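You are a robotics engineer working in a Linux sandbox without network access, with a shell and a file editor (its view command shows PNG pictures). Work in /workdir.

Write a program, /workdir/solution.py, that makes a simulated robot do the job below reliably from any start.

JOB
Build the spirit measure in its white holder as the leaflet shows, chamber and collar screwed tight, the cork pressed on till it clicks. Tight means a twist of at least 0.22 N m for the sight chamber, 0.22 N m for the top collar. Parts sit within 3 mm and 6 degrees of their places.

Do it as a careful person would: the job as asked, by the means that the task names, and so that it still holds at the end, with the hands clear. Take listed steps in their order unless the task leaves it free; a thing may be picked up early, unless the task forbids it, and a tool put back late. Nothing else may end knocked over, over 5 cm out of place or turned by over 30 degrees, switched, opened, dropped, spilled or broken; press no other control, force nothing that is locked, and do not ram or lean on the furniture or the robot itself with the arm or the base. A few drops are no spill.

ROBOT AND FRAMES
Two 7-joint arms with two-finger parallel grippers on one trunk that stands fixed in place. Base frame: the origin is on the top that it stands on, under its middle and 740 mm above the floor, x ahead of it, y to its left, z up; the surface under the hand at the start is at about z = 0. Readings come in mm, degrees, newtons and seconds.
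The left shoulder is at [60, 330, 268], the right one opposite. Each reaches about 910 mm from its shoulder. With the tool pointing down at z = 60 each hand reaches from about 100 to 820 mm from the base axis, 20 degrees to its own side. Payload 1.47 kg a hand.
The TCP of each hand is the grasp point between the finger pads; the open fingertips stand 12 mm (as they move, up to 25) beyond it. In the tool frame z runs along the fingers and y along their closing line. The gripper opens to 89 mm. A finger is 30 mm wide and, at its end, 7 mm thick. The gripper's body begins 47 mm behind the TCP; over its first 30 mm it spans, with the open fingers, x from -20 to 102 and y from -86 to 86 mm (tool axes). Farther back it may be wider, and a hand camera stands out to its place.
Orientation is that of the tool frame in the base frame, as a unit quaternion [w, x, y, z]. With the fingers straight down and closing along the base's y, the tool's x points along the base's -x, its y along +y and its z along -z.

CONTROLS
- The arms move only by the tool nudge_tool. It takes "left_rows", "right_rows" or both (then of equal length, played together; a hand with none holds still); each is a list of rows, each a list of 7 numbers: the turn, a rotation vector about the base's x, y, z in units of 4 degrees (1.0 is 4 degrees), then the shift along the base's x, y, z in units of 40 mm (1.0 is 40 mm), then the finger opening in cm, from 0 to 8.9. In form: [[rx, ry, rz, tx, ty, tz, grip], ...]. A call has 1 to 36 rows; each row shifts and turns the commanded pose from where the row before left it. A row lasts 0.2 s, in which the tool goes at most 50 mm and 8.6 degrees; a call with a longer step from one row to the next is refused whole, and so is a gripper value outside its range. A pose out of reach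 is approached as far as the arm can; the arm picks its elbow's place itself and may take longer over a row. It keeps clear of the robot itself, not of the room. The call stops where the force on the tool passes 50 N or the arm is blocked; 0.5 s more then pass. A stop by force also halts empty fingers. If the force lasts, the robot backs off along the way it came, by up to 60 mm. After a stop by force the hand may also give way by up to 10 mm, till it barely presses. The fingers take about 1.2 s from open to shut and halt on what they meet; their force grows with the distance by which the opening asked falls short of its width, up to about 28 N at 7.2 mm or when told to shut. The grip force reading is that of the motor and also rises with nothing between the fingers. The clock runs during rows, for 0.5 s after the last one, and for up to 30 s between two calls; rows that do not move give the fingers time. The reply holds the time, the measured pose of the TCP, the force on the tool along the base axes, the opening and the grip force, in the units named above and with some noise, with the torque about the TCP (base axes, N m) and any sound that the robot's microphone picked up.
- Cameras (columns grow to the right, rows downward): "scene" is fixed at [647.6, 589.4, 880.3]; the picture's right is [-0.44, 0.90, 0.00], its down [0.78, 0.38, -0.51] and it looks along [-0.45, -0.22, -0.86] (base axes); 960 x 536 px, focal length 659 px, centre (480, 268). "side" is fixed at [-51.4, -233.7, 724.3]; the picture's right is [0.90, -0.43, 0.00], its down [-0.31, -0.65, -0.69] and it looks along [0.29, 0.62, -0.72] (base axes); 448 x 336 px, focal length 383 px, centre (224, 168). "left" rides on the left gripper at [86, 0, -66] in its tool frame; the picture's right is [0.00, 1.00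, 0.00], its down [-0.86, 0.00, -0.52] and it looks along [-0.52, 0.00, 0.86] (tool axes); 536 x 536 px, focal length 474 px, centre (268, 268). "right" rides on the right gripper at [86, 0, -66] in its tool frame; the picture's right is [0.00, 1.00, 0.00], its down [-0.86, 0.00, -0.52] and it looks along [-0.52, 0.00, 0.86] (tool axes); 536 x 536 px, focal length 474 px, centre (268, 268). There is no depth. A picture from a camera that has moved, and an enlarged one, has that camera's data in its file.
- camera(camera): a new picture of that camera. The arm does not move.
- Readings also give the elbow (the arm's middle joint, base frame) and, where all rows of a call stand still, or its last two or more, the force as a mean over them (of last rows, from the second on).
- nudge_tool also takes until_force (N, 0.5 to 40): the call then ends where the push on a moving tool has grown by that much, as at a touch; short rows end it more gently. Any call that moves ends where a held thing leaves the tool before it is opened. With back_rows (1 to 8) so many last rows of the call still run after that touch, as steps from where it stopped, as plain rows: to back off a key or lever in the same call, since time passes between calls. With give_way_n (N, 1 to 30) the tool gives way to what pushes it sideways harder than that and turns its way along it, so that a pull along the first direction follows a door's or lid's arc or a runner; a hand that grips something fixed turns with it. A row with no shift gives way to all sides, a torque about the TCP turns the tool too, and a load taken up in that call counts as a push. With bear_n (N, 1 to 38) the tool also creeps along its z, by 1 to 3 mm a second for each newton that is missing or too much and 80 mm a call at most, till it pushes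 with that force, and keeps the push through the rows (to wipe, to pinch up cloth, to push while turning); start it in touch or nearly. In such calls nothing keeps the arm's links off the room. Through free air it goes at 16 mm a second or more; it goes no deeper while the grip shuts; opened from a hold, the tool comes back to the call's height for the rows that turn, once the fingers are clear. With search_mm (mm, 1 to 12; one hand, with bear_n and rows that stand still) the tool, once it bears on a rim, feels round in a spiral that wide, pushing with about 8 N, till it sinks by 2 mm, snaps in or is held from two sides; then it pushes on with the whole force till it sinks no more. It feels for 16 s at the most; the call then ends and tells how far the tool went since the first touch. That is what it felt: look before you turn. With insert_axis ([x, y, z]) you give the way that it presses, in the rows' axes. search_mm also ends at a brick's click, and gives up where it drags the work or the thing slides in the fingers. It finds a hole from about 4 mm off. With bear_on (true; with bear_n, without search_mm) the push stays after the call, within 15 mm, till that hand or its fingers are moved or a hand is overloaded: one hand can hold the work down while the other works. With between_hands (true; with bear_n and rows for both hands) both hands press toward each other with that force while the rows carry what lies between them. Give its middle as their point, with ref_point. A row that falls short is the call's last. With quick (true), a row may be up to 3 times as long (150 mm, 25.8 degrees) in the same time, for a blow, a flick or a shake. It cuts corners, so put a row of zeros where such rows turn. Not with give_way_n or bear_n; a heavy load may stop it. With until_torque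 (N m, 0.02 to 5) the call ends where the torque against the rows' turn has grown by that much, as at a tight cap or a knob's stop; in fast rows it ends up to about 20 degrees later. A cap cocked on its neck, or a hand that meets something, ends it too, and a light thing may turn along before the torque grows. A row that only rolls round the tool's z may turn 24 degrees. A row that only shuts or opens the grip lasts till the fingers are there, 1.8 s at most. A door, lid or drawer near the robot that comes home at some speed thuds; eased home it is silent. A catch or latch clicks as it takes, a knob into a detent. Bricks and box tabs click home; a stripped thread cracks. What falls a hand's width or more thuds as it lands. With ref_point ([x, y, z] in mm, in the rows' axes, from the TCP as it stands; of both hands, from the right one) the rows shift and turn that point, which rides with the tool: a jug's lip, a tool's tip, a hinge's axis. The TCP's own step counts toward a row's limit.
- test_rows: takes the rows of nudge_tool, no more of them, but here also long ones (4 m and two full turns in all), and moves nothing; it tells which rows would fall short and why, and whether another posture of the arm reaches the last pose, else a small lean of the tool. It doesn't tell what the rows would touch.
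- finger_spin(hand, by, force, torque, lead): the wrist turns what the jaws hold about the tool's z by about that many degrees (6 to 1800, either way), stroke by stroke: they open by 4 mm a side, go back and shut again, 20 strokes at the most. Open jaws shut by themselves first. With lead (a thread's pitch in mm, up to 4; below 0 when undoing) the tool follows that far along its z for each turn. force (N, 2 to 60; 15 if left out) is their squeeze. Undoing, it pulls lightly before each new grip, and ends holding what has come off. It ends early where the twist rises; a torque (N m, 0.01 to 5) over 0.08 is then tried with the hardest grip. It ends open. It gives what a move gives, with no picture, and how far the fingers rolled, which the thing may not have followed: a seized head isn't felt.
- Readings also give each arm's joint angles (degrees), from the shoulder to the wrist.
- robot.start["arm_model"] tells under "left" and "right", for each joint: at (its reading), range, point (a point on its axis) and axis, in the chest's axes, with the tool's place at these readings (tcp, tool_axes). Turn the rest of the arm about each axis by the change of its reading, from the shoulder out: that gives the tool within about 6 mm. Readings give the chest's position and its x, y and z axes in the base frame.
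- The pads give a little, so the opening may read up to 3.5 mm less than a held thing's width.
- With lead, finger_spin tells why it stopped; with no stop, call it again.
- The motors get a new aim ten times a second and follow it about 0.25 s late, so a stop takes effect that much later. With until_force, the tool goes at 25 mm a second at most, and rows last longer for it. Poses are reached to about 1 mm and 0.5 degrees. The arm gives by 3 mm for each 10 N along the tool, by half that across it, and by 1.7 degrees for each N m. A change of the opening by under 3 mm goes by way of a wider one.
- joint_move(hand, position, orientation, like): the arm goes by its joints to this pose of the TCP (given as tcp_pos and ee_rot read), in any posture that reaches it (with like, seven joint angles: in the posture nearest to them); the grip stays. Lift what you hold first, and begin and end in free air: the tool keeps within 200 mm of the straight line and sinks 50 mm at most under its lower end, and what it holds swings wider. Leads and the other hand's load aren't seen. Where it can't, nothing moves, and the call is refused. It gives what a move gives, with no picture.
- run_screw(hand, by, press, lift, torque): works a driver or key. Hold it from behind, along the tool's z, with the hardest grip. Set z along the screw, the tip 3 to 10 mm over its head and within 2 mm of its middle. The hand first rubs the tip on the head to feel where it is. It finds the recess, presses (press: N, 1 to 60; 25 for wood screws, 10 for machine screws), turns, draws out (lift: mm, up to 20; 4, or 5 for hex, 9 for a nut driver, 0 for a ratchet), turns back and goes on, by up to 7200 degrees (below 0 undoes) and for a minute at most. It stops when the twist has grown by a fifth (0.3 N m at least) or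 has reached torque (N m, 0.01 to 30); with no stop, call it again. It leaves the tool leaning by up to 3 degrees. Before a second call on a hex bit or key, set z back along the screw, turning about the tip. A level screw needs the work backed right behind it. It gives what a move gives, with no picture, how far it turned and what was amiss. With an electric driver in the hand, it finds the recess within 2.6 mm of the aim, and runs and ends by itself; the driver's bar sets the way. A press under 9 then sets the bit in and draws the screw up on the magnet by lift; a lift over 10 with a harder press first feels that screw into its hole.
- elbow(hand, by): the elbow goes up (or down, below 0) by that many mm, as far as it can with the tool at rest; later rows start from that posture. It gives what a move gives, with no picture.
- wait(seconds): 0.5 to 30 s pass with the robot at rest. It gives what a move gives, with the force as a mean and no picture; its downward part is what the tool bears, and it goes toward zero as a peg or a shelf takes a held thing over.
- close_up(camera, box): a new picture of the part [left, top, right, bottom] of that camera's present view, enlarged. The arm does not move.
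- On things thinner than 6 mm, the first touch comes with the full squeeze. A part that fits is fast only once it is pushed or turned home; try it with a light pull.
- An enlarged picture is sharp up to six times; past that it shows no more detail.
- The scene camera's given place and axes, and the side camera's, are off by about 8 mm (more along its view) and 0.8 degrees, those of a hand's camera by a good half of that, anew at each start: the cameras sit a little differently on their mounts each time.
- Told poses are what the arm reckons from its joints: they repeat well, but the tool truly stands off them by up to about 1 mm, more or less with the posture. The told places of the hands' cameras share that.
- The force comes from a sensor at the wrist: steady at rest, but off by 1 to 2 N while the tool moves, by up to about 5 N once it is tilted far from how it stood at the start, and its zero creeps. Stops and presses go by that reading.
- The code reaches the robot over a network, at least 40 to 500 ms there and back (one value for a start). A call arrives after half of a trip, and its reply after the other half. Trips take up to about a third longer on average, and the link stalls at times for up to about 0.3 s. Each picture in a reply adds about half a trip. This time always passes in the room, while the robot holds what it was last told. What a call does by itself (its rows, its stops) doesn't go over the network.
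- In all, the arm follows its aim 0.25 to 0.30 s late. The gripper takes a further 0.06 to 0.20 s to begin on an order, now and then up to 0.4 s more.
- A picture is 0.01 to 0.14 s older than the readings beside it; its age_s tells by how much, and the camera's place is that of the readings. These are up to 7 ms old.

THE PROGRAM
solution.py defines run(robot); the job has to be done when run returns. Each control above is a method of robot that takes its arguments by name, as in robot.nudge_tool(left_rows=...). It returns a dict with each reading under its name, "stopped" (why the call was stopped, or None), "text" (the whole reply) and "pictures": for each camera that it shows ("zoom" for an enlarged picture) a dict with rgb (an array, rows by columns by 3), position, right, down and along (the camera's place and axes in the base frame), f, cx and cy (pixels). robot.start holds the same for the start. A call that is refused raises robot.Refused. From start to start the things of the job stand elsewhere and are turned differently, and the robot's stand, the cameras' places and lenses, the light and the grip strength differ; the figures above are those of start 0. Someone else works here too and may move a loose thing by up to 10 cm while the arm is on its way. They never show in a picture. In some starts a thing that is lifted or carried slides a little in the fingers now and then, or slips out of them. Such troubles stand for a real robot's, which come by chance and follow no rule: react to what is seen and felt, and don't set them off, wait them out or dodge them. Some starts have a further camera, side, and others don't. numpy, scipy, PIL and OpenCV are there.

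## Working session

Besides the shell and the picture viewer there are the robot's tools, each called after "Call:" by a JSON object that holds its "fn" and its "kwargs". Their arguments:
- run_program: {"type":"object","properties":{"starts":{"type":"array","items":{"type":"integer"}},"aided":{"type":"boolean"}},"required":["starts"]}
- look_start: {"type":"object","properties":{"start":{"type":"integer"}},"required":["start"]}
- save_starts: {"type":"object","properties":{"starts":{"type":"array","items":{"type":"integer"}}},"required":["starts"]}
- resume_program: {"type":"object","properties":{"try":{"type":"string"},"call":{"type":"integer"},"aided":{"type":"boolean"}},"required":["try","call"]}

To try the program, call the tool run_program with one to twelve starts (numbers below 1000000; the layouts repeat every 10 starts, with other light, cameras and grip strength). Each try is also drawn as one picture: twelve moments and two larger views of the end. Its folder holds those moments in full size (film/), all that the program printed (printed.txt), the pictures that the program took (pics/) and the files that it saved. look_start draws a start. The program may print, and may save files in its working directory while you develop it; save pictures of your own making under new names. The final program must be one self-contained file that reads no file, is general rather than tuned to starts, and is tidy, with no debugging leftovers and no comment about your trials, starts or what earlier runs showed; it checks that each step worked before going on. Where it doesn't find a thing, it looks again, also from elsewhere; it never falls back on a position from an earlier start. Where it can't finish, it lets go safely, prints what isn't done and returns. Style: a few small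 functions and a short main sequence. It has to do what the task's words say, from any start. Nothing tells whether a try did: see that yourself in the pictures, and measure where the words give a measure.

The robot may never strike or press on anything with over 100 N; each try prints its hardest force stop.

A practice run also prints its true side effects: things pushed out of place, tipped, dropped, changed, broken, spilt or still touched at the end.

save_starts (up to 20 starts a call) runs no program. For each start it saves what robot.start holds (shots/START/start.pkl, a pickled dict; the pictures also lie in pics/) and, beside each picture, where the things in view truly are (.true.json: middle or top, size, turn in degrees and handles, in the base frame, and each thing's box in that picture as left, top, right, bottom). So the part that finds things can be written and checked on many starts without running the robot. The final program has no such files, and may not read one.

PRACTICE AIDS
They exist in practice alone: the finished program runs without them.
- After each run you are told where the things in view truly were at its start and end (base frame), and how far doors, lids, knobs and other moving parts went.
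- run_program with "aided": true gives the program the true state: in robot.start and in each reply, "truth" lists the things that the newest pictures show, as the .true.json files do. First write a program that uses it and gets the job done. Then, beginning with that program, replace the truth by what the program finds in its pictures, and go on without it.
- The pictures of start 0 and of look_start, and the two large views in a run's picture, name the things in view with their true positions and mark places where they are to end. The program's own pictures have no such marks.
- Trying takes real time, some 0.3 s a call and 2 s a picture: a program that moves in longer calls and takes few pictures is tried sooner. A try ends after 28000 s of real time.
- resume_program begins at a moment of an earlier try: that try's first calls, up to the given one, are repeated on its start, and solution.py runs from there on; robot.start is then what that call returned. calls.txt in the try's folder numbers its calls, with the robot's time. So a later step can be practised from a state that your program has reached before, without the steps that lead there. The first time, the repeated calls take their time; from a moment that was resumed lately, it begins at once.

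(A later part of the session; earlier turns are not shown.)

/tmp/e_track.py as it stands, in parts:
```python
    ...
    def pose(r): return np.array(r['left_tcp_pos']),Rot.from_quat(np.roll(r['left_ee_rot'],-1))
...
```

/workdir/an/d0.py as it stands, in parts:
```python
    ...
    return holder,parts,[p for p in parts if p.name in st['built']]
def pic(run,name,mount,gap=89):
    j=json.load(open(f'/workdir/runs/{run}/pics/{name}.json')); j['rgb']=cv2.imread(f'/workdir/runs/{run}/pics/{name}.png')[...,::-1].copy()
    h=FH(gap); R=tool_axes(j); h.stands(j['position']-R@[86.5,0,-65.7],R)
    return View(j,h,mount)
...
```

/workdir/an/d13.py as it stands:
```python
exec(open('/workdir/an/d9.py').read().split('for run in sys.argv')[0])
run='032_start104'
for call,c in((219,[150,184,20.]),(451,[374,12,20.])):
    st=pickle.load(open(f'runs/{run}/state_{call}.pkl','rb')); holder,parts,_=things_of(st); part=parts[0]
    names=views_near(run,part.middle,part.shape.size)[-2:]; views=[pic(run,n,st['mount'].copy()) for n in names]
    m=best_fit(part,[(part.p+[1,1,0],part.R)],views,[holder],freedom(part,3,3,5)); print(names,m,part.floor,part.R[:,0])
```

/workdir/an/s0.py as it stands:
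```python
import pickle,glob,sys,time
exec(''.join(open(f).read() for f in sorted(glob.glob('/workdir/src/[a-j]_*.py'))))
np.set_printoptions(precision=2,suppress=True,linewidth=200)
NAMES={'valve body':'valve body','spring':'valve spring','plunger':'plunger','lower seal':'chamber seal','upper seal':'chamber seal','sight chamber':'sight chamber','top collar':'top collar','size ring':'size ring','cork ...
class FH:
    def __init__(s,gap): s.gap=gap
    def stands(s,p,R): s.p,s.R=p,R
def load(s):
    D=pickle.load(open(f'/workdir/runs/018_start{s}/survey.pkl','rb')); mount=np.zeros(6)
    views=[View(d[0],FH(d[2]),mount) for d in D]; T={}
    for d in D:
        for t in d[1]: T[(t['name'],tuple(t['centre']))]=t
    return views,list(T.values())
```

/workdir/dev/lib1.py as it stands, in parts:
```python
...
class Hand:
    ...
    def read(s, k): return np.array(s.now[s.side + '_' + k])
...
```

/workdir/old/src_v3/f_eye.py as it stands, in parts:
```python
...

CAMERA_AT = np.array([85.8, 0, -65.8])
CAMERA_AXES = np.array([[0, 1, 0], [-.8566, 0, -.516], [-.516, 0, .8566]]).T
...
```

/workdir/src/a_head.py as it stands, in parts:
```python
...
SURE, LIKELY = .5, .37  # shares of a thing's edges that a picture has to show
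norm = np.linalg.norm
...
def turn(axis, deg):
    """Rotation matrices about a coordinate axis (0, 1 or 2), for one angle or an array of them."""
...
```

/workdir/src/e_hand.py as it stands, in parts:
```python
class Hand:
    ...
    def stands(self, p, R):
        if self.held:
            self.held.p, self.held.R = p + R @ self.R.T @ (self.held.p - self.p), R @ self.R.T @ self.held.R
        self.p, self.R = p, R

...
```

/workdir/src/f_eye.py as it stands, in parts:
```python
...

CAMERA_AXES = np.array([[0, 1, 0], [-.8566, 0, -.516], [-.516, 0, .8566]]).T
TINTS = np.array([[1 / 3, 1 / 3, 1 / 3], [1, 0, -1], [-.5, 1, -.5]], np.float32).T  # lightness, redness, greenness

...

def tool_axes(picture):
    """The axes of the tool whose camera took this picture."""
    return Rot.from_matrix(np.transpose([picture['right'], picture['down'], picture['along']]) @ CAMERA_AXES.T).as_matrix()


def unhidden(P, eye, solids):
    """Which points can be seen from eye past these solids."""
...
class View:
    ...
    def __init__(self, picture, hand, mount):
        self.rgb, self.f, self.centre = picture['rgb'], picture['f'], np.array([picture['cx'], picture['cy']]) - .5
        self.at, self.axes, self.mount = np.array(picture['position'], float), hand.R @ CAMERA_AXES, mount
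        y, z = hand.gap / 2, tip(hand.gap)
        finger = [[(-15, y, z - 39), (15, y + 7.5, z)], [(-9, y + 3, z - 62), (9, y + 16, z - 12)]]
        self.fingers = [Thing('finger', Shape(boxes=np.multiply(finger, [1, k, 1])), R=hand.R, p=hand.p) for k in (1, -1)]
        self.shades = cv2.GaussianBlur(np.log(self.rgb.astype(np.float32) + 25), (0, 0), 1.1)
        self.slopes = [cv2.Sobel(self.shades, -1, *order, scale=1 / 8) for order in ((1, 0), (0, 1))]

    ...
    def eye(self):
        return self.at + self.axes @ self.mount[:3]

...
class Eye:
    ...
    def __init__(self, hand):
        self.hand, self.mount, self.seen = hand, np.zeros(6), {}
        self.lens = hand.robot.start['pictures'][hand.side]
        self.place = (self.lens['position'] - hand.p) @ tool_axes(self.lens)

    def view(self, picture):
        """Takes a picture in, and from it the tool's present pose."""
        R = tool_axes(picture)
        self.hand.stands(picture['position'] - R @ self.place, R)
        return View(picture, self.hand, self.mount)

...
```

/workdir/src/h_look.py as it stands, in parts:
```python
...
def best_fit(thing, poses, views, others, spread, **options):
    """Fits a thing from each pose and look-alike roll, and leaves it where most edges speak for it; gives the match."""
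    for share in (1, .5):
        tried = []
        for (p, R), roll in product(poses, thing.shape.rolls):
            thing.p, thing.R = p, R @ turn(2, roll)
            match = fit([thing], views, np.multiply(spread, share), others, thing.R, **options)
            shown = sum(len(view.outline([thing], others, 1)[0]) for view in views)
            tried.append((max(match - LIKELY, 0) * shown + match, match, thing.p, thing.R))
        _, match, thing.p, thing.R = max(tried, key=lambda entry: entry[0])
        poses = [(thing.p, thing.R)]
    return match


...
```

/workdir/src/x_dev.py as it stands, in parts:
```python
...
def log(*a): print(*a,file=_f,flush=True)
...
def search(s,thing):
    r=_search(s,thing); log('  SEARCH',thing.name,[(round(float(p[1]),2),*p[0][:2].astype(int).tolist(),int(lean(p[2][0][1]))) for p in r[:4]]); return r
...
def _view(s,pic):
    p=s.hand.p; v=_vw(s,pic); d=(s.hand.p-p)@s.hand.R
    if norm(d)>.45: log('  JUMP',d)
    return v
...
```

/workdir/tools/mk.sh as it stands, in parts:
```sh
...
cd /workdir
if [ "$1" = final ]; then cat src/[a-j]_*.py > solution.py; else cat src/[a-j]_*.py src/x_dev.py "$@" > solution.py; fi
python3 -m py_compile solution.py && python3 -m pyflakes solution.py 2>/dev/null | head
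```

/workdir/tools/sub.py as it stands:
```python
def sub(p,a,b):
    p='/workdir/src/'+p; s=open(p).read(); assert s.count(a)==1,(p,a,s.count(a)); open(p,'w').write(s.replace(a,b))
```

```bash
cd /workdir && for s in 114 112; do awk '/^ADD valve body/{c=1} c' runs/035_start$s/log.txt | grep -aB1 JUMP | grep -av '^--' | paste - - | sed -E 's/ +/ /g' | awk '{print}' | sed -E 's/gap=.*JUMP/JUMP/' | cut -c1-130 | head -42; echo; done
```

```text
 #92 196s nudge 5 p=[101.7 217. 87.5] lean=30 yaw=90 JUMP [ 0.3 -0.9 -0. ]
 #98 203s nudge p=[101.5 203.6 150.8] lean=30 yaw=90 JUMP [ 0.5 -0.8 0.3]
 #103 209s joint p=[305.1 307.3 117.6] lean=31 yaw=-81 JUMP [ 1.6 -0. -0.5]
 #106 211s nudge 4 p=[305.9 301.1 96.5] lean=31 yaw=-81 JUMP [ 1. -0.2 -0.2]
 #112 220s nudge p=[301.9 321.2 148.3] lean=31 yaw=-81 JUMP [ 1.3 0.1 -0.3]
 #126 239s joint p=[305.6 301. 137.5] lean=0 yaw=-60 JUMP [ 0.8 0.5 -0.2]
 #129 242s nudge 4 p=[305.6 301. 115.4] lean=0 yaw=-60 JUMP [ 0.8 0.1 -0. ]
 #135 250s nudge p=[306.5 301.2 169.9] lean=1 yaw=-60 JUMP [0.8 0.4 0. ]
 #140 259s nudge 5 p=[365.6 550.4 77.5] lean=0 yaw=-30 JUMP [ 0.4 0.3 -0. ]
 #146 266s nudge p=[365.5 550.1 131.5] lean=0 yaw=-30 JUMP [ 0.4 0.3 -0.3]
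 #148 269s joint p=[306.3 301.7 156.2] lean=1 yaw=-75 JUMP [1.2 0.1 0.1]
 #151 271s nudge 4 p=[305.9 301.6 133.6] lean=1 yaw=-75 JUMP [1.2 0.4 0. ]
 #157 280s nudge p=[305.9 302.4 179.7] lean=1 yaw=-75 JUMP [0.9 0.4 0. ]
 #162 287s nudge 5 p=[319.8 418.6 52.3] lean=0 yaw=-60 JUMP [ 0.8 0.1 -0.2]
 #168 294s nudge p=[318.9 417.5 120.3] lean=0 yaw=-60 JUMP [ 0.8 0.6 -0.1]
 #170 296s joint p=[305.1 301.3 156.7] lean=0 yaw=-90 JUMP [ 1. 0.1 -0.3]
 #173 300s nudge 4 p=[305.8 301.7 91.6] lean=1 yaw=-90 JUMP [ 1.1 -0. -0.1]
 #176 304s nudge p=[305.6 302.1 81. ] lean=1 yaw=-90 JUMP [ 1.1 0. -0.2]
 #178 307s nudge p=[305.4 297.9 78.1] lean=10 yaw=-90 JUMP [ 1.1 0.1 -0.2]
 #180 310s nudge p=[305.7 293. 69.1] lean=26 yaw=-90 JUMP [0.8 0.1 0. ]
 #183 314s nudge p=[306. 275.1 141.1] lean=26 yaw=-90 JUMP [0.8 0.1 0.2]
 #185 316s joint p=[296.3 316. 154.1] lean=0 yaw=-60 JUMP [ 0.4 0.3 -0.6]
 #187 319s joint p=[322.8 300.6 154.4] lean=0 yaw=-180 JUMP [ 1.1 -0.8 0.1]
 #191 330s nudge 5 p=[308.4 301.8 98.7] lean=21 yaw=-72 JUMP [ 1.2 0.1 -0.2]
 #197 338s nudge p=[307.5 301.4 158.9] lean=20 yaw=-72 JUMP [ 1. 0.2 -0.4]
 #199 340s joint p=[305. 292. 159.8] lean=2 yaw=-103 JUMP [ 1.1 -0. -0.1]
 #202 345s nudge 4 p=[304.6 291.4 94.9] lean=2 yaw=-103 JUMP [ 1.3 -0.3 -0. ]
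 #205 348s nudge p=[305. 291.1 83.8] lean=3 yaw=-103 JUMP [ 1.3 -0.5 -0.2]
 #207 350s nudge p=[304.1 289.7 79.4] lean=4 yaw=-103 JUMP [ 1. 0.1 -0.4]
 #209 354s nudge p=[304.4 287.4 70.4] lean=10 yaw=-103 JUMP [ 1. -0.2 -0.1]
 #212 357s nudge p=[303.6 280.3 144.5] lean=10 yaw=-103 JUMP [ 0.8 0.1 -0.4]
 #217 364s nudge 5 p=[369.2 191.1 96. ] lean=0 yaw=-105 JUMP [ 1.5 -0.1 0. ]
 #223 373s nudge p=[368.3 190.5 138.1] lean=0 yaw=-105 JUMP [ 1.4 0.1 -0.2]
 #225 375s joint p=[305.3 301.7 191.7] lean=0 yaw=-90 JUMP [0.8 0.1 0.1]
 #228 379s nudge 4 p=[305.7 301.6 126.6] lean=0 yaw=-90 JUMP [ 1.1 -0.1 -0.1]
 #234 386s nudge p=[305.4 302.1 189.8] lean=0 yaw=-90 JUMP [1.2 0. 0. ]
 #240 470s nudge p=[304.4 301.6 182.8] lean=0 yaw=129 JUMP [ 0.8 -1.1 -0.1]
 #245 478s nudge 5 p=[307.5 497.7 51.7] lean=0 yaw=165 JUMP [ 1.1 -0.9 0. ]
 #251 485s nudge p=[307.3 497.7 120.8] lean=0 yaw=165 JUMP [ 1. -0.8 0.2]
 #253 487s joint p=[308. 300.6 169.2] lean=1 yaw=150 JUMP [ 0.8 -1.4 0.3]
 #256 489s nudge 4 p=[307. 300.9 147. ] lean=1 yaw=150 JUMP [ 1. -1.1 0.1]
 #259 493s nudge p=[307.8 300.6 136.3] lean=1 yaw=150 JUMP [ 0.5 -1.3 0.3]

 #103 256s joint p=[304.9 401.5 114.3] lean=0 yaw=-158 JUMP [-0.2 -1.5 -0.1]
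 #106 259s nudge 4 p=[304.7 401.4 92.5] lean=0 yaw=-158 JUMP [-0.1 -1.6 0.3]
 #111 266s nudge 4 p=[305.3 401.1 83.9] lean=0 yaw=-158 JUMP [-0.1 -1.7 -0.2]
 #115 272s nudge 4 p=[304.5 401.6 92.1] lean=0 yaw=-158 JUMP [ 0.4 -1.9 0.1]
 #122 282s joint p=[381.6 278.6 115.3] lean=0 yaw=-173 JUMP [-0.2 -1.7 -0.1]
 #133 301s joint p=[-55.3 526.8 380.4] lean=28 yaw=60 JUMP [-1. -0.4 -0.7]
 #135 304s joint p=[128.8 583.8 380.3] lean=28 yaw=30 JUMP [-0.8 -0.5 -0.7]
 #137 307s joint p=[350.8 675.5 380.6] lean=28 yaw=0 JUMP [ 0.3 -0.3 0.2]
 #145 320s joint p=[487.1 176.8 381. ] lean=28 yaw=-60 JUMP [ 0. -0.8 -0. ]
 #148 325s joint p=[293.7 202.8 380.4] lean=28 yaw=-60 JUMP [ 0.2 -0.5 0.1]
 #151 330s joint p=[323.9 -40.5 380.7] lean=28 yaw=-90 JUMP [ 0.2 -1. -0.1]
 #155 341s joint p=[178.6 5. 381.1] lean=28 yaw=-30 JUMP [-0.3 -0.4 0.1]
 #158 344s joint p=[ 28. 136.1 380.4] lean=28 yaw=-0 JUMP [-1.2 -0.3 -0.6]
 #161 351s joint p=[330.2 360.4 191.7] lean=0 yaw=120 JUMP [-0.8 -1.1 0.2]
 #164 356s joint p=[304.2 448.7 191.4] lean=0 yaw=-90 JUMP [ 0.5 -1.1 0.1]
 #166 372s joint p=[230.5 466.3 138. ] lean=0 yaw=180 JUMP [ 0.3 -1.3 -0.6]
 #168 375s joint p=[208. 486.9 138.3] lean=0 yaw=-90 JUMP [ 0.3 -0.9 -0.4]
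 #171 388s joint p=[393.8 259.1 142.4] lean=0 yaw=120 JUMP [-1.1 -1.5 -0.3]
 #174 394s joint p=[381. 300. 142.8] lean=0 yaw=-90 JUMP [ 0.2 -1. -0. ]
 #179 413s nudge 5 p=[381.7 279.5 87.8] lean=0 yaw=-150 JUMP [ 0.1 -1.4 -0.3]
 #185 423s nudge p=[381. 278.7 149.3] lean=0 yaw=-150 JUMP [ 0.6 -1.5 -0.8]
 #188 428s joint p=[304.2 401. 114.6] lean=0 yaw=-135 JUMP [ 0.6 -1.2 -0.3]
 #191 432s nudge 4 p=[304.6 401. 93. ] lean=0 yaw=-135 JUMP [ 0.3 -1.7 -0.1]
 #195 438s nudge 4 p=[303.6 401.3 92.7] lean=0 yaw=-135 JUMP [ 0.4 -1.3 0.1]
 #201 449s nudge p=[303.1 401. 147.4] lean=1 yaw=-135 JUMP [ 0.5 -1.7 -0.2]
 #207 461s nudge 5 p=[416.4 565.6 54.4] lean=10 yaw=-135 JUMP [ 0.5 -1.3 -0.4]
 #213 470s nudge p=[420.3 569.1 127.2] lean=10 yaw=-135 JUMP [ 0.6 -1.3 -0.5]
 #216 475s joint p=[303.5 402.3 139.2] lean=10 yaw=-105 JUMP [ 0.9 -1. -0.5]
 #219 478s nudge 4 p=[302.8 400.4 116.8] lean=10 yaw=-105 JUMP [ 0.7 -0.9 -0.5]
 #225 489s nudge p=[304.8 406.1 170.5] lean=10 yaw=-105 JUMP [ 0.5 -0.7 -0.2]
 #230 500s nudge 5 p=[210.7 465.2 77.2] lean=20 yaw=-150 JUMP [ 0.5 -1.6 -0.6]
 #236 510s nudge p=[217.2 470.1 132.5] lean=20 yaw=-150 JUMP [ 0.3 -1.8 0.2]
 #238 513s joint p=[305.5 403.7 158. ] lean=19 yaw=-120 JUMP [ 0.6 -1.3 0.1]
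 #241 516s nudge 4 p=[302.3 399.8 135.5] lean=19 yaw=-120 JUMP [ 0.9 -1. -0.7]
 #247 528s nudge p=[309.7 409.9 181.3] lean=19 yaw=-119 JUMP [ 0.7 -1. -0.4]
 #252 537s nudge 5 p=[234.8 631.8 52.4] lean=0 yaw=-45 JUMP [ 0.1 -0.6 -0.4]
 #260 549s joint p=[303.4 401.1 156.9] lean=1 yaw=-90 JUMP [ 1. -0.9 -0.3]
 #263 555s nudge 4 p=[303.9 401.8 92.5] lean=1 yaw=-90 JUMP [ 0.8 -1.1 -0.1]
 #266 560s nudge p=[303.4 402.1 82.2] lean=1 yaw=-90 JUMP [ 0.6 -0.9 -0. ]
 #268 562s nudge p=[303.9 400.7 79.4] lean=2 yaw=-90 JUMP [ 0.7 -1. 0. ]
 #270 566s nudge p=[303.4 397.2 70.4] lean=12 yaw=-90 JUMP [ 0.2 -1. -0.1]
 #275 574s joint p=[303.1 418.5 155. ] lean=0 yaw=-90 JUMP [ 0.4 -0.9 0.1]
```

```bash
cd /workdir && cat > an/camb.py <<'EOF'
exec(open('/workdir/an/d0.py').read())
for run in sys.argv[1:]:
    P={}; 
    for l in open(f'runs/{run}/log.txt',errors='ignore'):
        m=re.match(r'    #(\d+) (\d+)s (\w+).*? p=\[([^\]]*)\]',l)
        if m: P[int(m[1])]=(np.array(m[4].split(),float),m[3])
    rows=[]; fs=sorted(glob.glob(f'runs/{run}/pics/*_zoom.json')+glob.glob(f'runs/{run}/pics/*_left.json'))[1:]
    keys=sorted(P); k0=0
    for f in fs:
        j=json.load(open(f)); R=tool_axes(j); q=j['position']-R@[86.55,0,-65.7]
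        c=[k for k in keys if k>=k0 and k+1 not in P and norm(P[k][0]-q)<2.5][:1]
        if c and c[0]-k0<14 or c and not rows: k0=c[0]+1; rows.append((R,np.array(j['position'])-P[c[0]][0],P[c[0]][0],P[c[0]][1]))
    for kind in ('nudge','joint'):
        rr=[r for r in rows if r[3]==kind]
        A=np.vstack([np.c_[r[0],np.eye(3)] for r in rr]); y=np.hstack([r[1] for r in rr]); x=np.linalg.lstsq(A,y,rcond=None)[0]; res=(y-A@x).reshape(-1,3)
        print(run,kind,len(rr),'of',len(fs),'c',x[:3],'b',x[3:],'rms',res.std(0),'max',np.abs(res).max(0))
    j=json.load(open(f'runs/{run}/pics/000_left.json'))
EOF
OMP_NUM_THREADS=1 python3 an/camb.py 035_start114 035_start112 035_start104 035_start115 035_start111 035_start110
```

```text
035_start114 nudge 51 of 95 c [ 86.31  -0.03 -66.31] b [ 0.49  0.5  -0.46] rms [0.16 0.16 0.19] max [0.45 0.4  0.61]
035_start114 joint 44 of 95 c [ 86.37   0.01 -66.53] b [ 0.47  0.52 -0.65] rms [0.17 0.18 0.22] max [0.44 0.39 0.57]
035_start112 nudge 56 of 132 c [ 86.32   0.08 -66.48] b [ 0.14  0.76 -0.72] rms [0.22 0.17 0.22] max [0.76 0.35 0.63]
035_start112 joint 76 of 132 c [ 86.34   0.05 -66.23] b [ 0.07  0.72 -0.41] rms [0.3  0.21 0.28] max [1.21 0.6  0.98]
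035_start104 nudge 70 of 134 c [ 86.3    0.   -66.19] b [ 0.69  0.51 -0.56] rms [0.18 0.19 0.22] max [0.5  0.57 0.64]
035_start104 joint 64 of 134 c [ 86.38   0.05 -66.5 ] b [ 0.69  0.55 -0.75] rms [0.22 0.21 0.21] max [0.64 0.49 0.71]
035_start115 nudge 44 of 85 c [ 86.32   0.04 -67.14] b [ 0.55 -0.01 -1.18] rms [0.2  0.21 0.24] max [0.72 0.51 0.49]
035_start115 joint 41 of 85 c [ 86.38   0.06 -66.27] b [ 0.46  0.02 -0.36] rms [0.2  0.29 0.29] max [0.65 0.92 0.79]
035_start111 nudge 47 of 122 c [ 86.33   0.07 -66.26] b [-0.42  0.41 -0.25] rms [0.18 0.16 0.23] max [0.42 0.34 0.55]
035_start111 joint 75 of 122 c [ 86.32   0.04 -65.9 ] b [-0.39  0.36  0.13] rms [0.27 0.29 0.31] max [1.1  0.97 0.97]
035_start110 nudge 62 of 197 c [ 86.28  -0.08 -66.46] b [-0.42 -0.36 -0.5 ] rms [0.2  0.19 0.22] max [0.58 0.49 0.52]
035_start110 joint 135 of 197 c [ 86.32  -0.05 -66.34] b [-0.52 -0.34 -0.45] rms [0.2  0.19 0.26] max [0.61 0.48 0.82]
```

```bash
cd /workdir && cat > an/err.py <<'EOF'
import re,sys,glob,numpy as np
np.set_printoptions(precision=2,suppress=True)
for f in sorted(glob.glob('runs/%s/log.txt'%sys.argv[1])):
    out=[]
    for key in ('inspect','check_grip','measure'):
        E=[]
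        for l in open(f,errors='ignore'):
            m=re.search(r'FIT '+key+r'\S* (.*?) v\d+ m=(\S+).*ERR=\[([^\]]*)\]',l)
            if m and float(m[2])>.5 and m[1]!='valve body':
                e=np.array(m[3].split(),float)
                if np.abs(e).max()<3: E.append(e)
        out.append(f'{key} {np.mean(E,0)} sd {np.std(E,0)}')
    print(f.split('/')[1],' | '.join(out))
EOF
python3 an/err.py '035*'
```

```text
035_start104 inspect [ 1.    0.64 -0.59] sd [0.45 0.23 0.6 ] | check_grip [ 0.6   0.69 -0.25] sd [0.41 0.52 0.54] | measure [ 0.83  0.82 -0.42] sd [0.31 0.4  0.35]
035_start110 inspect [-0.24 -0.2  -0.24] sd [0.69 0.63 0.63] | check_grip [-0.37 -0.39  0.42] sd [0.54 0.43 0.46] | measure [ 0.1  -0.46  0.17] sd [0.62 0.53 0.48]
035_start111 inspect [-0.62  0.55 -0.37] sd [0.3  0.28 0.58] | check_grip [-0.68  0.44  0.22] sd [0.42 0.43 0.41] | measure [-0.82  0.35 -0.33] sd [0.21 0.29 0.52]
035_start112 inspect [-0.01  0.79 -0.01] sd [0.27 0.39 0.49] | check_grip [-0.01  0.68  0.37] sd [0.32 0.44 0.47] | measure [0.08 0.7  0.15] sd [0.26 0.41 0.37]
035_start114 inspect [1.62 0.57 0.21] sd [0.29 0.58 0.43] | check_grip [1.02 0.4  0.28] sd [0.44 0.48 0.45] | measure [1.53 0.39 0.1 ] sd [0.38 0.42 0.83]
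035_start115 inspect [ 0.19 -0.35 -0.29] sd [0.19 0.23 0.41] | check_grip [ 0.29 -0.02  0.22] sd [0.48 0.41 0.51] | measure [ 0.13 -0.04  0.11] sd [0.3  0.28 0.34]
```

```bash
cd /workdir && python3 - <<'EOF'
exec(open('tools/sub.py').read())
sub('f_eye.py',"CAMERA_AXES = np.array([[0, 1, 0], [-.8566, 0, -.516], [-.516, 0, .8566]]).T\n","CAMERA_AT, CAMERA_AXES = np.array([86.3, 0, -66.3]), turn(1, -31.06) @ turn(2, 90)  # in the tool frame\n")
sub('f_eye.py','''def tool_axes(picture):
    """The axes of the tool whose camera took this picture."""
    return Rot.from_matrix(np.transpose([picture['right'], picture['down'], picture['along']]) @ CAMERA_AXES.T).as_matrix()


''','')
sub('f_eye.py',"np.array(picture['position'], float), hand.R @ CAMERA_AXES, mount","hand.p + hand.R @ CAMERA_AT, hand.R @ CAMERA_AXES, mount")
sub('f_eye.py','''        self.hand, self.mount, self.seen = hand, np.zeros(6), {}
''','''        self.hand, self.mount, self.seen, self.offsets = hand, np.zeros(6), {}, []
''')
sub('f_eye.py','''        self.place = (self.lens['position'] - hand.p) @ tool_axes(self.lens)
''','')
sub('f_eye.py','''        """Takes a picture in, and from it the tool's present pose."""
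        R = tool_axes(picture)
        self.hand.stands(picture['position'] - R @ self.place, R)
''','''        """Takes in a picture, and the tool's pose from its place, which stands off the arm's readings by a constant."""
        R = Rot.from_matrix(np.transpose([picture['right'], picture['down'], picture['along']]) @ CAMERA_AXES.T).as_matrix()
        p = picture['position'] - R @ CAMERA_AT
        self.offsets.append(p - self.hand.p)
        self.hand.stands(p - np.median(self.offsets, 0), R)
''')
s=open('src/f_eye.py').read().replace('self.place','CAMERA_AT'); open('src/f_eye.py','w').write(s)
sub('h_look.py',"tried.append((max(match - LIKELY, 0) * shown + match, match, thing.p, thing.R))","tried.append((max(match - LIKELY, 0) * shown * (thing.floor > -8) + match, match, thing.p, thing.R))")
s=open('an/d0.py').read()
s=s.replace("def pic(","def tool_axes(j): return Rot.from_matrix(np.transpose([j['right'],j['down'],j['along']])@CAMERA_AXES.T).as_matrix()\ndef pic(").replace("R@[86.5,0,-65.7]","R@CAMERA_AT")
open('an/d0.py','w').write(s)
sub('x_dev.py',"if norm(d)>.45: log","if norm(d)>.8: log")
EOF
OMP_NUM_THREADS=1 python3 an/d13.py; awk '/^ADD lower seal/{c=1} /^ADD sight/{c=0} c' runs/035_start110/log.txt | grep -avE "JUMP|joint  p|SEARCH" | cut -c1-175 | sed -E 's/ +/ /g' | head -120
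```

```text
['252_zoom', '255_zoom'] 0.5518892014322421 -0.6019815881863178 [-0.22  0.21  0.95]
['491_zoom', '494_zoom'] 0.6357999756189869 -1.5212732841350416 [-0.17  0.19  0.97]
ADD lower seal call 163 t=284 real=317
PICK lower seal call 163 t=284 real=317
 #164 286s nudge p=[307.4 347.9 180.9] lean=10 yaw=180 gap=53.9 g=0.1 F=[-0.1 -0.2 0.4] 
 #167 292s nudge 5 p=[318.4 579.2 53. ] lean=0 yaw=-135 gap=53.9 g=0.0 F=[0.1 0. 0.2] 
 FIT pick lower seal v41 m=0.71 p=[318.1 579.1 17.7] d=[-0.5 -0.2 -0.3] lean=0.0 yaw=0 ERR=[ 0.1 -0.9 -0.3] tilt=0
 #169 293s nudge p=[318.5 579.2 48.4] lean=0 yaw=-135 gap=53.9 g=0.0 F=[-0.1 0.1 0.1] 
 #170 294s nudge 4 p=[318.5 579.4 36.1] lean=0 yaw=-135 gap=53.9 g=0.2 F=[0.1 0. 0.2] 
 #171 295s nudge p=[318.5 579.4 36.1] lean=0 yaw=-135 gap=38.4 g=0.5 F=[ 0.4 -0.1 0. ] 
 #172 297s nudge p=[318.3 579.2 50.4] lean=0 yaw=-135 gap=38.4 g=1.0 F=[0.3 0.1 0.2] 
 #173 298s nudge p=[318. 578.9 120. ] lean=0 yaw=-135 gap=38.4 g=0.1 F=[ 0. 0.1 -0.2] 
 FIT check_grip lower seal v42 m=0.66 p=[317.7 578.9 102.1] d=[0. 0. 0.] lean=0.3 yaw=-135 ERR=[-0.3 -0.1 0.1] tilt=0
PUT_ON lower seal call 174 t=298 real=326
 FIT check_grip lower seal v43 m=0.68 p=[303.2 347.9 139.3] d=[0. 0. 0.] lean=0.2 yaw=180 ERR=[-0.8 -0.1 0.3] tilt=0
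 #178 305s nudge 4 p=[303.9 348.6 92.7] lean=0 yaw=180 gap=38.8 g=1.7 F=[0. 0.1 0.2] 
 FIT check_grip lower seal v44 m=0.59 p=[303.3 348.1 74.5] d=[0. 0. 0.] lean=0.3 yaw=180 ERR=[-0.7 0.1 0.5] tilt=0
 FIT sight_base valve body v45 m=0.43 p=[303.4 349. 5.9] d=[-1.1 0.2 -0.1] lean=0.3 yaw=-0 ERR=[-1. 0. -0.1] tilt=0
 #180 307s nudge 4 p=[302.7 348.5 88.5] lean=0 yaw=180 gap=38.8 g=1.0 F=[0.1 0. 0.3] 
 #181 309s nudge p=[303.3 348.7 81.7] lean=0 yaw=180 gap=38.8 g=1.1 F=[0.5 0.2 0.6] 
 FIT check_grip lower seal v46 m=0.55 p=[302.9 348.1 63.8] d=[ 0. -0. 0.] lean=4.7 yaw=180 ERR=[-0.3 -0.9 -0.2] tilt=4
 SLID lower seal [-1.6 1.2 -0.3] 4.2
 #183 311s nudge p=[304.9 348.2 79.4] lean=5 yaw=180 gap=38.8 g=2.2 F=[0.3 1.3 1.6] 
 FIT check_grip lower seal v47 m=0.23 p=[304.2 348. 66.9] d=[0.3 0.1 0.1] lean=2.7 yaw=180 ERR=[ 0.1 -0. 4.9] tilt=13
 FIT check_grip lower seal v48 m=0.56 p=[303.5 347.9 62.4] d=[0. 0. 0.] lean=13.1 yaw=180 ERR=[-1.2 -0.1 0.4] tilt=13
 SLID lower seal [-1.6 1.1 -1. ] 12.9
 #185 315s nudge p=[309.2 348.3 69.7] lean=18 yaw=180 gap=38.8 g=2.2 F=[-1.1 1.4 2.9] 
 FIT check_grip lower seal v49 m=0.23 p=[302.9 348.6 51.7] d=[-0.1 -0. -0.1] lean=3.3 yaw=180 ERR=[-0.9 -0.3 -8.3] tilt=20
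 FIT check_grip lower seal v50 m=0.24 p=[305.7 348.3 54.4] d=[-0.1 -0.1 -0. ] lean=9.5 yaw=180 ERR=[ 2.2 -0.7 -5.6] tilt=20
 #187 317s nudge p=[309.2 348.3 69.6] lean=18 yaw=180 gap=54.2 g=0.0 F=[0. 0.3 0.2] 
 #188 318s nudge p=[321.2 347.9 143.2] lean=18 yaw=180 gap=54.2 g=0.1 F=[0.4 0.3 0.3] 
 FIT measure[0.29,0.18] lower seal v51 m=0.18 p=[301.5 348.7 44.9] d=[-2.2 -0.4 -1.1] lean=2.1 yaw=180 ERR=[ -2.6 -0.2 -15.1] tilt=20
 FIT seen_on_measure[0.32,0.29,0.24,0.25,0.27,0.3,0.32,0.25,0.32] lower seal v52 m=0.32 p=[304.9 348.8 60.2] d=[ 1.2 -0.2 14.2] lean=29.0 yaw=-120 ERR=[-0.1 -1.3 -0.2] tilt=
 RED 0.87
 RED 0.85
 TROUBLE in add: the lower seal is not seen on the measure
LET_GO call 193 t=324 real=355
 #194 329s nudge p=[296. 363.2 194.2] lean=0 yaw=-60 gap=54.2 g=0.1 F=[-0.1 -0.2 -0.4] 
LOCATE holder call 194 t=329 real=357
 #195 331s nudge p=[296. 363.2 194.1] lean=0 yaw=-60 gap=88.3 g=0.1 F=[ 0.2 -0.1 -0.4] 
REVIEW lower seal call 223 t=365 real=381
 FIT seen_on_measure[0.4,0.43,0.37,0.37,0.44,0.73,0.73,0.35,0.73] lower seal v54 m=0.73 p=[304.8 349. 59.5] d=[ 1.2 -0.1 13.5] lean=21.2 yaw=-180 ERR=[-0.2 -0.3 -0.7] tilt=
 RED 0.99
 RED 1.02
 FIT seen_on_measure[0.74,0.75,0.75] plunger v56 m=0.75 p=[303.9 348. 58.4] d=[ 0.2 -1.2 0.4] lean=0.6 yaw=-143 ERR=[-0.3 0.2 0.4] tilt=0
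ADD lower seal call 229 t=374 real=406
PICK lower seal call 229 t=374 real=406
 #230 389s nudge p=[304.5 396.4 205.8] lean=0 yaw=-90 gap=54.2 g=0.1 F=[0.1 0.1 0. ] 
 #233 395s nudge 5 p=[301.9 346. 100.6] lean=11 yaw=-178 gap=54.2 g=0.1 F=[ 0.1 -0.1 0. ] 
 FIT pick lower seal v58 m=0.62 p=[304.8 348.6 60.1] d=[-0. -0.4 0.6] lean=21.2 yaw=180 ERR=[-0.3 -0.7 -0.1] tilt=20
 #235 396s nudge p=[301.3 345.9 97.2] lean=11 yaw=-178 gap=54.2 g=0.0 F=[ 0.1 0.3 -0.1] 
 #236 398s nudge 4 p=[300.7 346.6 81.6] lean=11 yaw=-178 gap=54.2 g=0.0 F=[0.5 0.2 0.1] 
 #237 399s nudge p=[300.5 346.6 81.5] lean=11 yaw=-178 gap=38.8 g=2.7 F=[0. 0.2 0.1] 
 #238 403s nudge p=[300.2 346.3 142.4] lean=11 yaw=-178 gap=38.1 g=0.2 F=[ 0. 0.4 -0.3] 
 #239 404s nudge p=[302.4 345.6 163.3] lean=11 yaw=-178 gap=38.1 g=0.8 F=[0.2 0. 0. ] 
 FIT check_grip lower seal v59 m=0.67 p=[304.7 347.7 136.4] d=[1.8 0.4 0.9] lean=19.6 yaw=180 ERR=[-2.3 -0.5 -0.8] tilt=20
 SLID lower seal [-1. 0.4 5.8] 2.0
PUT_ON lower seal call 240 t=404 real=420
 FIT check_grip lower seal v60 m=0.16 p=[308.7 351.2 139.5] d=[ 0. -0. 0.1] lean=1.1 yaw=-150 ERR=[ 2.6 0.2 79.5] tilt=24
 FIT check_grip lower seal v61 m=0.18 p=[303.6 347.3 137.6] d=[-0.1 0.1 0.1] lean=9.3 yaw=-151 ERR=[-2.8 -4. 77.6] tilt=24
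 TROUBLE in put_on: the lower seal is not seen in the fingers
 TROUBLE in add: the lower seal is not seen in the fingers
LET_GO call 243 t=406 real=423
 #244 408s nudge p=[322.6 358. 203.3] lean=29 yaw=-149 gap=37.5 g=0.1 F=[-0.7 0.3 0.5] 
 FIT check_grip lower seal v62 m=0.20 p=[316.7 354.8 176.8] d=[ 0. -0.1 -0.1] lean=3.2 yaw=-150 ERR=[ 10.6 3.7 116.8] tilt=25
 FIT check_grip lower seal v63 m=0.19 p=[316.7 354.8 176.9] d=[-0.1 -0.1 -0. ] lean=2.9 yaw=-151 ERR=[ 10.6 3.7 116.9] tilt=25
LOCATE holder call 245 t=408 real=425
 #246 410s nudge p=[322.6 357.8 203. ] lean=29 yaw=-149 gap=88.7 g=0.0 F=[-0.7 0.3 0.7] 
REVIEW lower seal call 269 t=438 real=446
 FIT seen_on_measure[0.44,0.6,0.53,0.67,0.52,0.41,0.43,0.35,0.67] lower seal v64 m=0.67 p=[305.3 349.1 59.1] d=[ 1.6 -0. 13.1] lean=25.1 yaw=60 ERR=[-0.2 -0.8 -1.2] tilt=25
 RED 0.93
 RED 0.93
 FIT seen_on_measure[0.78,0.78,0.78] plunger v66 m=0.78 p=[303.8 348.4 58.7] d=[ 0.1 -0.8 0.7] lean=0.2 yaw=-143 ERR=[-0.1 0.3 0.7] tilt=0
 FIT inspect[0.78,0.78] size ring v68 m=0.78 p=[389. 369.4 -0.1] d=[ 0.3 -0.3 -0.1] lean=0.2 yaw=-0 ERR=[ 0. -0.6 -0.6] tilt=0
ADD lower seal call 278 t=460 real=473
PICK lower seal call 278 t=460 real=473
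 #279 469s nudge p=[407.2 379.8 119.3] lean=0 yaw=-150 gap=53.6 g=0.0 F=[-0.1 0.2 -0.3] 
 #282 474s nudge 5 p=[307.4 352.6 100.8] lean=25 yaw=-113 gap=53.6 g=0.1 F=[-0.7 -0.1 0.8] 
 FIT pick lower seal v70 m=0.68 p=[304.6 348.2 59.4] d=[-0.7 -0.9 0.3] lean=25.1 yaw=61 ERR=[-0.9 -1.6 -0.9] tilt=25
 #284 475s nudge p=[306. 350.6 97.7] lean=25 yaw=-113 gap=53.6 g=0.1 F=[-0.8 0.4 0.9] 
 #285 476s nudge 4 p=[304.3 347.6 80.1] lean=25 yaw=-113 gap=53.6 g=0.0 F=[-0.3 -0.1 0.6] 
 #286 478s nudge p=[304.4 347.7 80.2] lean=25 yaw=-113 gap=38.4 g=1.4 F=[-0.3 -0.2 0.9] 
 #287 481s nudge p=[305.1 347.2 139.9] lean=25 yaw=-113 gap=38.1 g=0.4 F=[-0.6 0.1 0.6] 
 #288 482s nudge p=[306. 351.4 160.6] lean=25 yaw=-113 gap=38.1 g=0.6 F=[-0.5 0.2 0.5] 
 FIT check_grip lower seal v71 m=0.69 p=[306.4 353. 138.1] d=[-0. -0. -0.] lean=23.9 yaw=-113 ERR=[-0.1 0.2 0.9] tilt=25
PUT_ON lower seal call 289 t=482 real=486
 FIT check_grip lower seal v72 m=0.61 p=[304.1 348.9 139.2] d=[-0. 0. 0.] lean=0.1 yaw=-68 ERR=[ 0.1 -1.1 0.2] tilt=0
 #293 489s nudge 4 p=[308. 338.9 94.1] lean=1 yaw=-68 gap=38.4 g=1.6 F=[ 0.1 0.5 -0.2] 
 FIT check_grip lower seal v73 m=0.53 p=[303.2 348.7 74.8] d=[-0. 0. 0.] lean=0.5 yaw=-68 ERR=[ 0.2 -0.3 0.8] tilt=1
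 FIT sight_base valve body v74 m=0.58 p=[304.7 348.5 6.2] d=[ 1.3 -0.5 0.2] lean=0.3 yaw=-0 ERR=[ 0.2 -0.7 0.2] tilt=0
 #295 491s nudge 4 p=[309.6 337.9 90. ] lean=2 yaw=-68 gap=38.4 g=1.1 F=[0.2 0.5 0.3] 
 #296 493s nudge p=[309.8 338.3 83.2] lean=2 yaw=-68 gap=38.4 g=1.7 F=[0.3 0.5 1.2] 
 FIT check_grip lower seal v75 m=0.51 p=[305. 347.5 63.8] d=[-0. 0. 0.] lean=6.4 yaw=-68 ERR=[ 0.2 -0.8 0.8] tilt=6
 SLID lower seal [-1.5 -0. -0.2] 6.5
 #298 495s nudge p=[308.2 340.2 81.4] lean=8 yaw=-68 gap=38.4 g=1.8 F=[-0.4 0.5 0.6] 
 FIT check_grip lower seal v76 m=0.35 p=[304. 349.7 63.8] d=[-0. 0.1 0. ] lean=10.0 yaw=-68 ERR=[0.2 1.2 3.7] tilt=14
 FIT check_grip lower seal v77 m=0.53 p=[304.2 348.6 61. ] d=[-0. -0. -0.] lean=14.2 yaw=-68 ERR=[ 0.5 -0. 1. ] tilt=14
 SLID lower seal [-0.8 0.2 -0.2] 13.9
 #300 498s nudge p=[305.6 344.6 74.3] lean=23 yaw=-68 gap=38.1 g=0.6 F=[0.4 0.5 1.6] 
 FIT check_grip lower seal v78 m=0.24 p=[303.8 348.8 54.3] d=[-0.5 0.6 0.2] lean=4.3 yaw=-68 ERR=[-0.1 -0.4 -4.7] tilt=16
 FIT check_grip lower seal v79 m=0.27 p=[303.2 349.7 55.5] d=[ 0.1 -0.2 -0.1] lean=11.9 yaw=-68 ERR=[-1. 1.3 -3.6] tilt=16
 #302 500s nudge p=[305.6 344.5 74.1] lean=22 yaw=-68 gap=53.9 g=0.1 F=[-0.3 0.4 0.2] 
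 #303 502s nudge p=[299.2 358. 147.6] lean=22 yaw=-68 gap=53.9 g=0.1 F=[-0.6 0.4 0.3] 
 FIT measure[0.32,0.26] lower seal v80 m=0.26 p=[305.6 347.6 44.8] d=[ 0.7 -0.8 -1.2] lean=2.0 yaw=-68 ERR=[ 0.6 -1.5 -13.2] tilt=16
 FIT seen_on_measure[0.36,0.51,0.27,0.29,0.28,0.25,0.27,0.34,0.66] lower seal v81 m=0.66 p=[304.7 348.7 58. ] d=[-0.2 0.4 12. ] lean=16.9 yaw=1 ERR=[ 0.1 -1. -0.1] tilt=16
 RED 0.96
 RED 1.01
PICK lower seal call 308 t=508 real=523
 #312 521s nudge 5 p=[303.3 346.4 98.1] lean=17 yaw=138 gap=53.9 g=0.1 F=[0. 0.2 0. ] 
 FIT pick lower seal v83 m=0.62 p=[304. 349.7 58.5] d=[-0.7 1. 0.4] lean=16.9 yaw=1 ERR=[-0.5 -0. 0.3] tilt=16
 #314 522s nudge p=[302.2 347.9 94.4] lean=17 yaw=138 gap=53.9 g=0.1 F=[ 0.1 0.4 -0.1] 
 #315 524s nudge 4 p=[301.2 349.6 78.7] lean=17 yaw=138 gap=53.9 g=0.1 F=[0.2 0.5 0. ] 
 #316 525s nudge p=[301.5 349.8 79. ] lean=17 yaw=138 gap=38.4 g=1.2 F=[0.5 1.8 0.5] 
 #317 529s nudge p=[301.5 349.7 138.6] lean=17 yaw=138 gap=38.4 g=0.5 F=[ 0.2 0.6 -0.3] 
 #318 530s nudge p=[302.8 347.2 158.8] lean=17 yaw=138 gap=38.4 g=0.6 F=[-0.1 0.3 -0.1] 
 FIT check_grip lower seal v84 m=0.64 p=[305.5 346.3 138.3] d=[ 0. -0. 0.] lean=15.5 yaw=138 ERR=[-0.1 -0.4 0.1] tilt=16
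PUT_ON lower seal call 319 t=530 real=542
 FIT check_grip lower seal v85 m=0.65 p=[303.6 347.3 138.8] d=[ 0. -0. 0.] lean=0.1 yaw=-178 ERR=[-0.4 -0.7 0.8] tilt=1
 #323 536s nudge 4 p=[296.5 347.3 94. ] lean=2 yaw=-178 gap=38.4 g=0.8 F=[ 0.1 0.3 -0.3] 
 FIT check_grip lower seal v86 m=0.57 p=[304.3 347.7 75.2] d=[ 0. -0. 0.] lean=0.4 yaw=-178 ERR=[ 0.3 -0.3 1.2] tilt=1
 FIT sight_base valve body v87 m=0.48 p=[304.1 349.2 5.9] d=[-0.6 0.7 -0.1] lean=0.3 yaw=0 ERR=[-0.4 0.1 -0.1] tilt=0
 #325 538s nudge 4 p=[296.1 347.2 89.8] lean=2 yaw=-178 gap=38.4 g=0.5 F=[0.4 0.2 0.1] 
```

```bash
cd /workdir && awk '/^ADD upper seal/{c=1} /^ADD top/{c=0} c' runs/035_start110/log.txt | grep -avE "JUMP|joint  p" | grep -avE "SEARCH (size|cork|top)" | cut -c1-215 | sed -E 's/ +/ /g' | head -90
```

```text
ADD upper seal call 378 t=692 real=766
PICK upper seal call 378 t=692 real=766
 #379 695s nudge p=[289.5 358.4 190.4] lean=0 yaw=-30 gap=54.2 g=0.1 F=[-0.1 0.2 0. ] 
 #382 701s nudge 5 p=[314. 500.1 53. ] lean=0 yaw=-15 gap=54.2 g=0.1 F=[0.1 0.1 0.3] 
 FIT pick upper seal v107 m=0.72 p=[315.2 499.4 17.6] d=[ 0.7 -0.8 -0.4] lean=0.0 yaw=0 ERR=[ 1.2 -0.6 -0.4] tilt=0
 #384 702s nudge p=[315.4 499.2 48.5] lean=0 yaw=-15 gap=54.2 g=0.1 F=[-0.1 0.2 0.3] 
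 #385 703s nudge 4 p=[315.2 499.2 36.3] lean=0 yaw=-15 gap=54.2 g=0.0 F=[0. 0.2 0.2] 
 #386 704s nudge p=[315.2 499.2 36.3] lean=0 yaw=-15 gap=38.1 g=0.5 F=[0. 0.2 0.2] 
 #387 706s nudge p=[314.8 498.9 50. ] lean=0 yaw=-15 gap=38.1 g=1.1 F=[ 0.2 0.3 -0.1] 
 #388 707s nudge p=[314.6 499.7 120.9] lean=0 yaw=-15 gap=38.1 g=1.3 F=[ 0. 0.6 -0.1] 
 FIT check_grip upper seal v108 m=0.61 p=[313.3 499.8 103.2] d=[-0. 0. 0.] lean=0.7 yaw=-15 ERR=[ 0.3 -0.3 1.2] tilt=0
PUT_ON upper seal call 389 t=707 real=781
 FIT check_grip upper seal v109 m=0.16 p=[305. 349.3 149.9] d=[ 0.2 -0.1 0.1] lean=2.7 yaw=90 ERR=[ 1. -0.9 103.9] tilt=0
 FIT check_grip upper seal v110 m=0.15 p=[303.1 349.9 156.3] d=[ 0.1 0.1 -0. ] lean=2.8 yaw=90 ERR=[ -1. -0. 110.3] tilt=0
 TROUBLE in put_on: the upper seal is not seen in the fingers
 TROUBLE in add: the upper seal is not seen in the fingers
LET_GO call 394 t=715 real=791
 #395 717s nudge p=[304.3 351. 208.3] lean=1 yaw=90 gap=37.2 g=0.1 F=[-0.3 0.4 0. ] 
 FIT check_grip upper seal v111 m=0.13 p=[304.3 349.8 192.6] d=[-0. -0. 0.2] lean=1.5 yaw=90 ERR=[ 0.2 -0.3 146.6] tilt=0
 FIT check_grip upper seal v112 m=0.15 p=[303.9 349.9 196.3] d=[-0.1 -0.1 -0.1] lean=3.2 yaw=90 ERR=[ -0.3 -0.2 150.3] tilt=0
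LOCATE holder call 396 t=717 real=794
 #397 719s nudge p=[304.4 351. 208. ] lean=1 yaw=90 gap=88.7 g=0.0 F=[ 0. 0.2 -0.2] 
REVIEW upper seal call 425 t=754 real=833
 FIT seen_on_measure[0.4,0.4,0.37,0.35,0.4,0.41,0.28,0.34,0.4] upper seal v113 m=0.40 p=[306.1 349.5 100.8] d=[ 0.9 -0.2 -1.5] lean=29.9 yaw=-180 ERR=[ 0.7 -0.3 54.4] tilt=0
 RED -0.02
 RED 0.00
 SEARCH upper seal [(0.83, 284, 462, 0), (0.33, 314, 500, 0), (0.18, 288, 482, 0), (0.15, 308, 480, 0)]
 FIT inspect[0.33,0.34] upper seal v115 m=0.34 p=[281.4 463.8 1.2] d=[-2.6 1.8 1.2] lean=5.8 yaw=-0 ERR=[-1.8 1.6 -4.8] tilt=20
 FIT inspect[0.22,0.22] upper seal v117 m=0.22 p=[316.7 500.1 3.1] d=[2.7 0.1 3.1] lean=3.3 yaw=0 ERR=[33.8 38.1 -2.9] tilt=20
 FIT inspect[0.14,0.15] upper seal v119 m=0.15 p=[287.8 484.3 1.7] d=[-0.2 2.3 1.7] lean=5.7 yaw=0 ERR=[ 4.7 22. -4.3] tilt=20
 FIT inspect[0.13,0.14] upper seal v121 m=0.14 p=[308.4 482.5 -1. ] d=[ 0.4 2.5 -1. ] lean=2.4 yaw=-0 ERR=[25.5 20.6 -7. ] tilt=20
LET_GO call 456 t=815 real=915
 #457 822s nudge p=[317.9 460.8 156.8] lean=0 yaw=120 gap=88.7 g=0.1 F=[-0.3 0.2 -0.5] 
LOCATE holder call 457 t=822 real=919
REVIEW upper seal call 485 t=856 real=959
 FIT seen_on_measure[0.4,0.42,0.37,0.39,0.29,0.33,0.37,0.33,0.42] upper seal v123 m=0.42 p=[304.2 349.4 99.5] d=[-1.1 -0.2 -2.8] lean=17.3 yaw=-4 ERR=[ 0.8 0.1 53.3] tilt=0
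 RED 0.01
 RED 0.00
 SEARCH upper seal [(0.55, 284, 464, 0), (0.12, 320, 580, 0), (0.1, 312, 502, 0), (0.02, 294, 492, 0)]
 FIT inspect[0.3,0.29] upper seal v125 m=0.29 p=[282.7 463. 0.1] d=[-1.3 -1. 0.1] lean=4.0 yaw=-0 ERR=[-0.5 1. -5.9] tilt=20
 FIT inspect[0.23,0.24] upper seal v127 m=0.24 p=[320. 576.6 3.9] d=[ 0. -3.4 3.9] lean=2.5 yaw=-0 ERR=[ 37. 114.7 -2.1] tilt=20
 FIT inspect[0.18,0.19] upper seal v129 m=0.19 p=[312.9 499.9 3.1] d=[ 0.9 -2.1 3.1] lean=3.6 yaw=-0 ERR=[30.1 37.9 -2.9] tilt=20
 FIT inspect[0.17,0.17] upper seal v131 m=0.17 p=[295.7 488.7 -0.1] d=[ 1.7 -3.3 -0.1] lean=3.6 yaw=-0 ERR=[12.5 26.7 -6.1] tilt=20
LET_GO call 521 t=915 real=1029
 #522 922s nudge p=[283. 473.7 157.1] lean=0 yaw=60 gap=88.7 g=0.1 F=[0. 0.3 0. ] 
LOCATE holder call 522 t=922 real=1033
REVIEW upper seal call 545 t=952 real=1064
 FIT seen_on_measure[0.41,0.38,0.32,0.39,0.36,0.29,0.31,0.33,0.4] upper seal v133 m=0.40 p=[304.5 348.8 99.6] d=[-0.8 -0.9 -2.6] lean=19.2 yaw=-2 ERR=[ 0.6 -0.3 53.5] tilt=0
 RED -0.00
 RED 0.02
 SEARCH upper seal [(0.77, 282, 462, 0), (0.32, 312, 500, 0), (0.18, 308, 478, 0), (0.17, 288, 482, 0)]
 FIT inspect[0.32,0.51] upper seal v135 m=0.51 p=[281.5 463.2 5.4] d=[-0.5 1.2 5.4] lean=19.3 yaw=-2 ERR=[-2. 0.3 -0.7] tilt=20
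 FIT inspect[0.77,0.77] size ring v137 m=0.77 p=[388.7 369.3 -0.3] d=[-0.3 -0.1 -0.3] lean=0.1 yaw=-0 ERR=[-0.3 -0.7 -0.8] tilt=0
ADD upper seal call 565 t=994 real=1109
PICK upper seal call 565 t=994 real=1109
 #566 1001s nudge p=[410.5 369. 119.4] lean=0 yaw=180 gap=10.5 g=0.1 F=[-0.3 0.2 -0.1] 
 #569 1006s nudge 5 p=[260.6 462.6 46.1] lean=12 yaw=-104 gap=10.5 g=0.1 F=[-0.5 -0.1 0.1] 
 FIT pick upper seal v139 m=0.74 p=[283.6 461.9 6.1] d=[ 2.1 -1.3 -0.3] lean=19.3 yaw=-3 ERR=[ 0.1 -1. -0.1] tilt=20
 #571 1007s nudge p=[262.9 461.6 41.7] lean=12 yaw=-104 gap=10.5 g=0.0 F=[-0.5 0. 0.1] 
 #572 1008s nudge 4 p=[263.5 460.2 31.2] lean=12 yaw=-104 gap=10.5 g=0.1 F=[-0.7 0.5 1.2] 
 #573 1010s nudge p=[263.8 460.7 32. ] lean=12 yaw=-104 gap=5.3 g=25.7 F=[0.8 0.3 2.7] 
 #574 1011s nudge p=[263.3 460.1 45.3] lean=12 yaw=-104 gap=5.3 g=25.8 F=[-0.5 0. 0.2] 
 #575 1013s nudge p=[261.4 468.2 115.3] lean=12 yaw=-104 gap=5.3 g=25.8 F=[-0.5 -0.2 -0.3] 
 FIT check_grip upper seal v140 m=0.74 p=[281.8 469.7 90.3] d=[ 0. -0.5 0.4] lean=24.3 yaw=-4 ERR=[ 0. -1.2 0.1] tilt=24
 SLID upper seal [ 0.1 -0.1 -1. ] 6.2
PUT_ON upper seal call 576 t=1013 real=1125
 FIT check_grip upper seal v141 m=0.76 p=[309.4 353.8 149.1] d=[-0. 0. 0.] lean=0.7 yaw=-17 ERR=[-0.6 -1.2 0.1] tilt=1
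 #581 1018s nudge 4 p=[293.7 359.1 154.3] lean=34 yaw=-115 gap=5.3 g=25.2 F=[-1.6 -0.1 0.9] 
 FIT check_grip upper seal v142 m=0.76 p=[304.6 348.2 125.8] d=[0. 0. 0.] lean=0.2 yaw=-17 ERR=[-0.4 -0.8 -0.2] tilt=0
 FIT sight_base valve body v143 m=0.65 p=[302.4 349.3 6. ] d=[-0.4 0.1 -0. ] lean=0.5 yaw=-2 ERR=[-3.2 -0.6 -0.1] tilt=0
 #583 1020s nudge 4 p=[293.3 359.6 150.4] lean=34 yaw=-115 gap=5.3 g=25.3 F=[-1.2 0. 1.1] 
 #584 1021s nudge p=[293.3 359.8 150.4] lean=34 yaw=-115 gap=9.9 g=0.1 F=[-1.1 -0.1 1.1] 
 #585 1022s nudge p=[305.7 378.8 221.7] lean=34 yaw=-115 gap=9.9 g=0.0 F=[-1.1 0.2 0.5] 
 FIT measure[0.75,0.75] upper seal v144 m=0.75 p=[304.6 349.3 101.3] d=[-0.1 -0.2 -0.7] lean=0.1 yaw=-17 ERR=[-0.4 -0.7 -0.7] tilt=0
```

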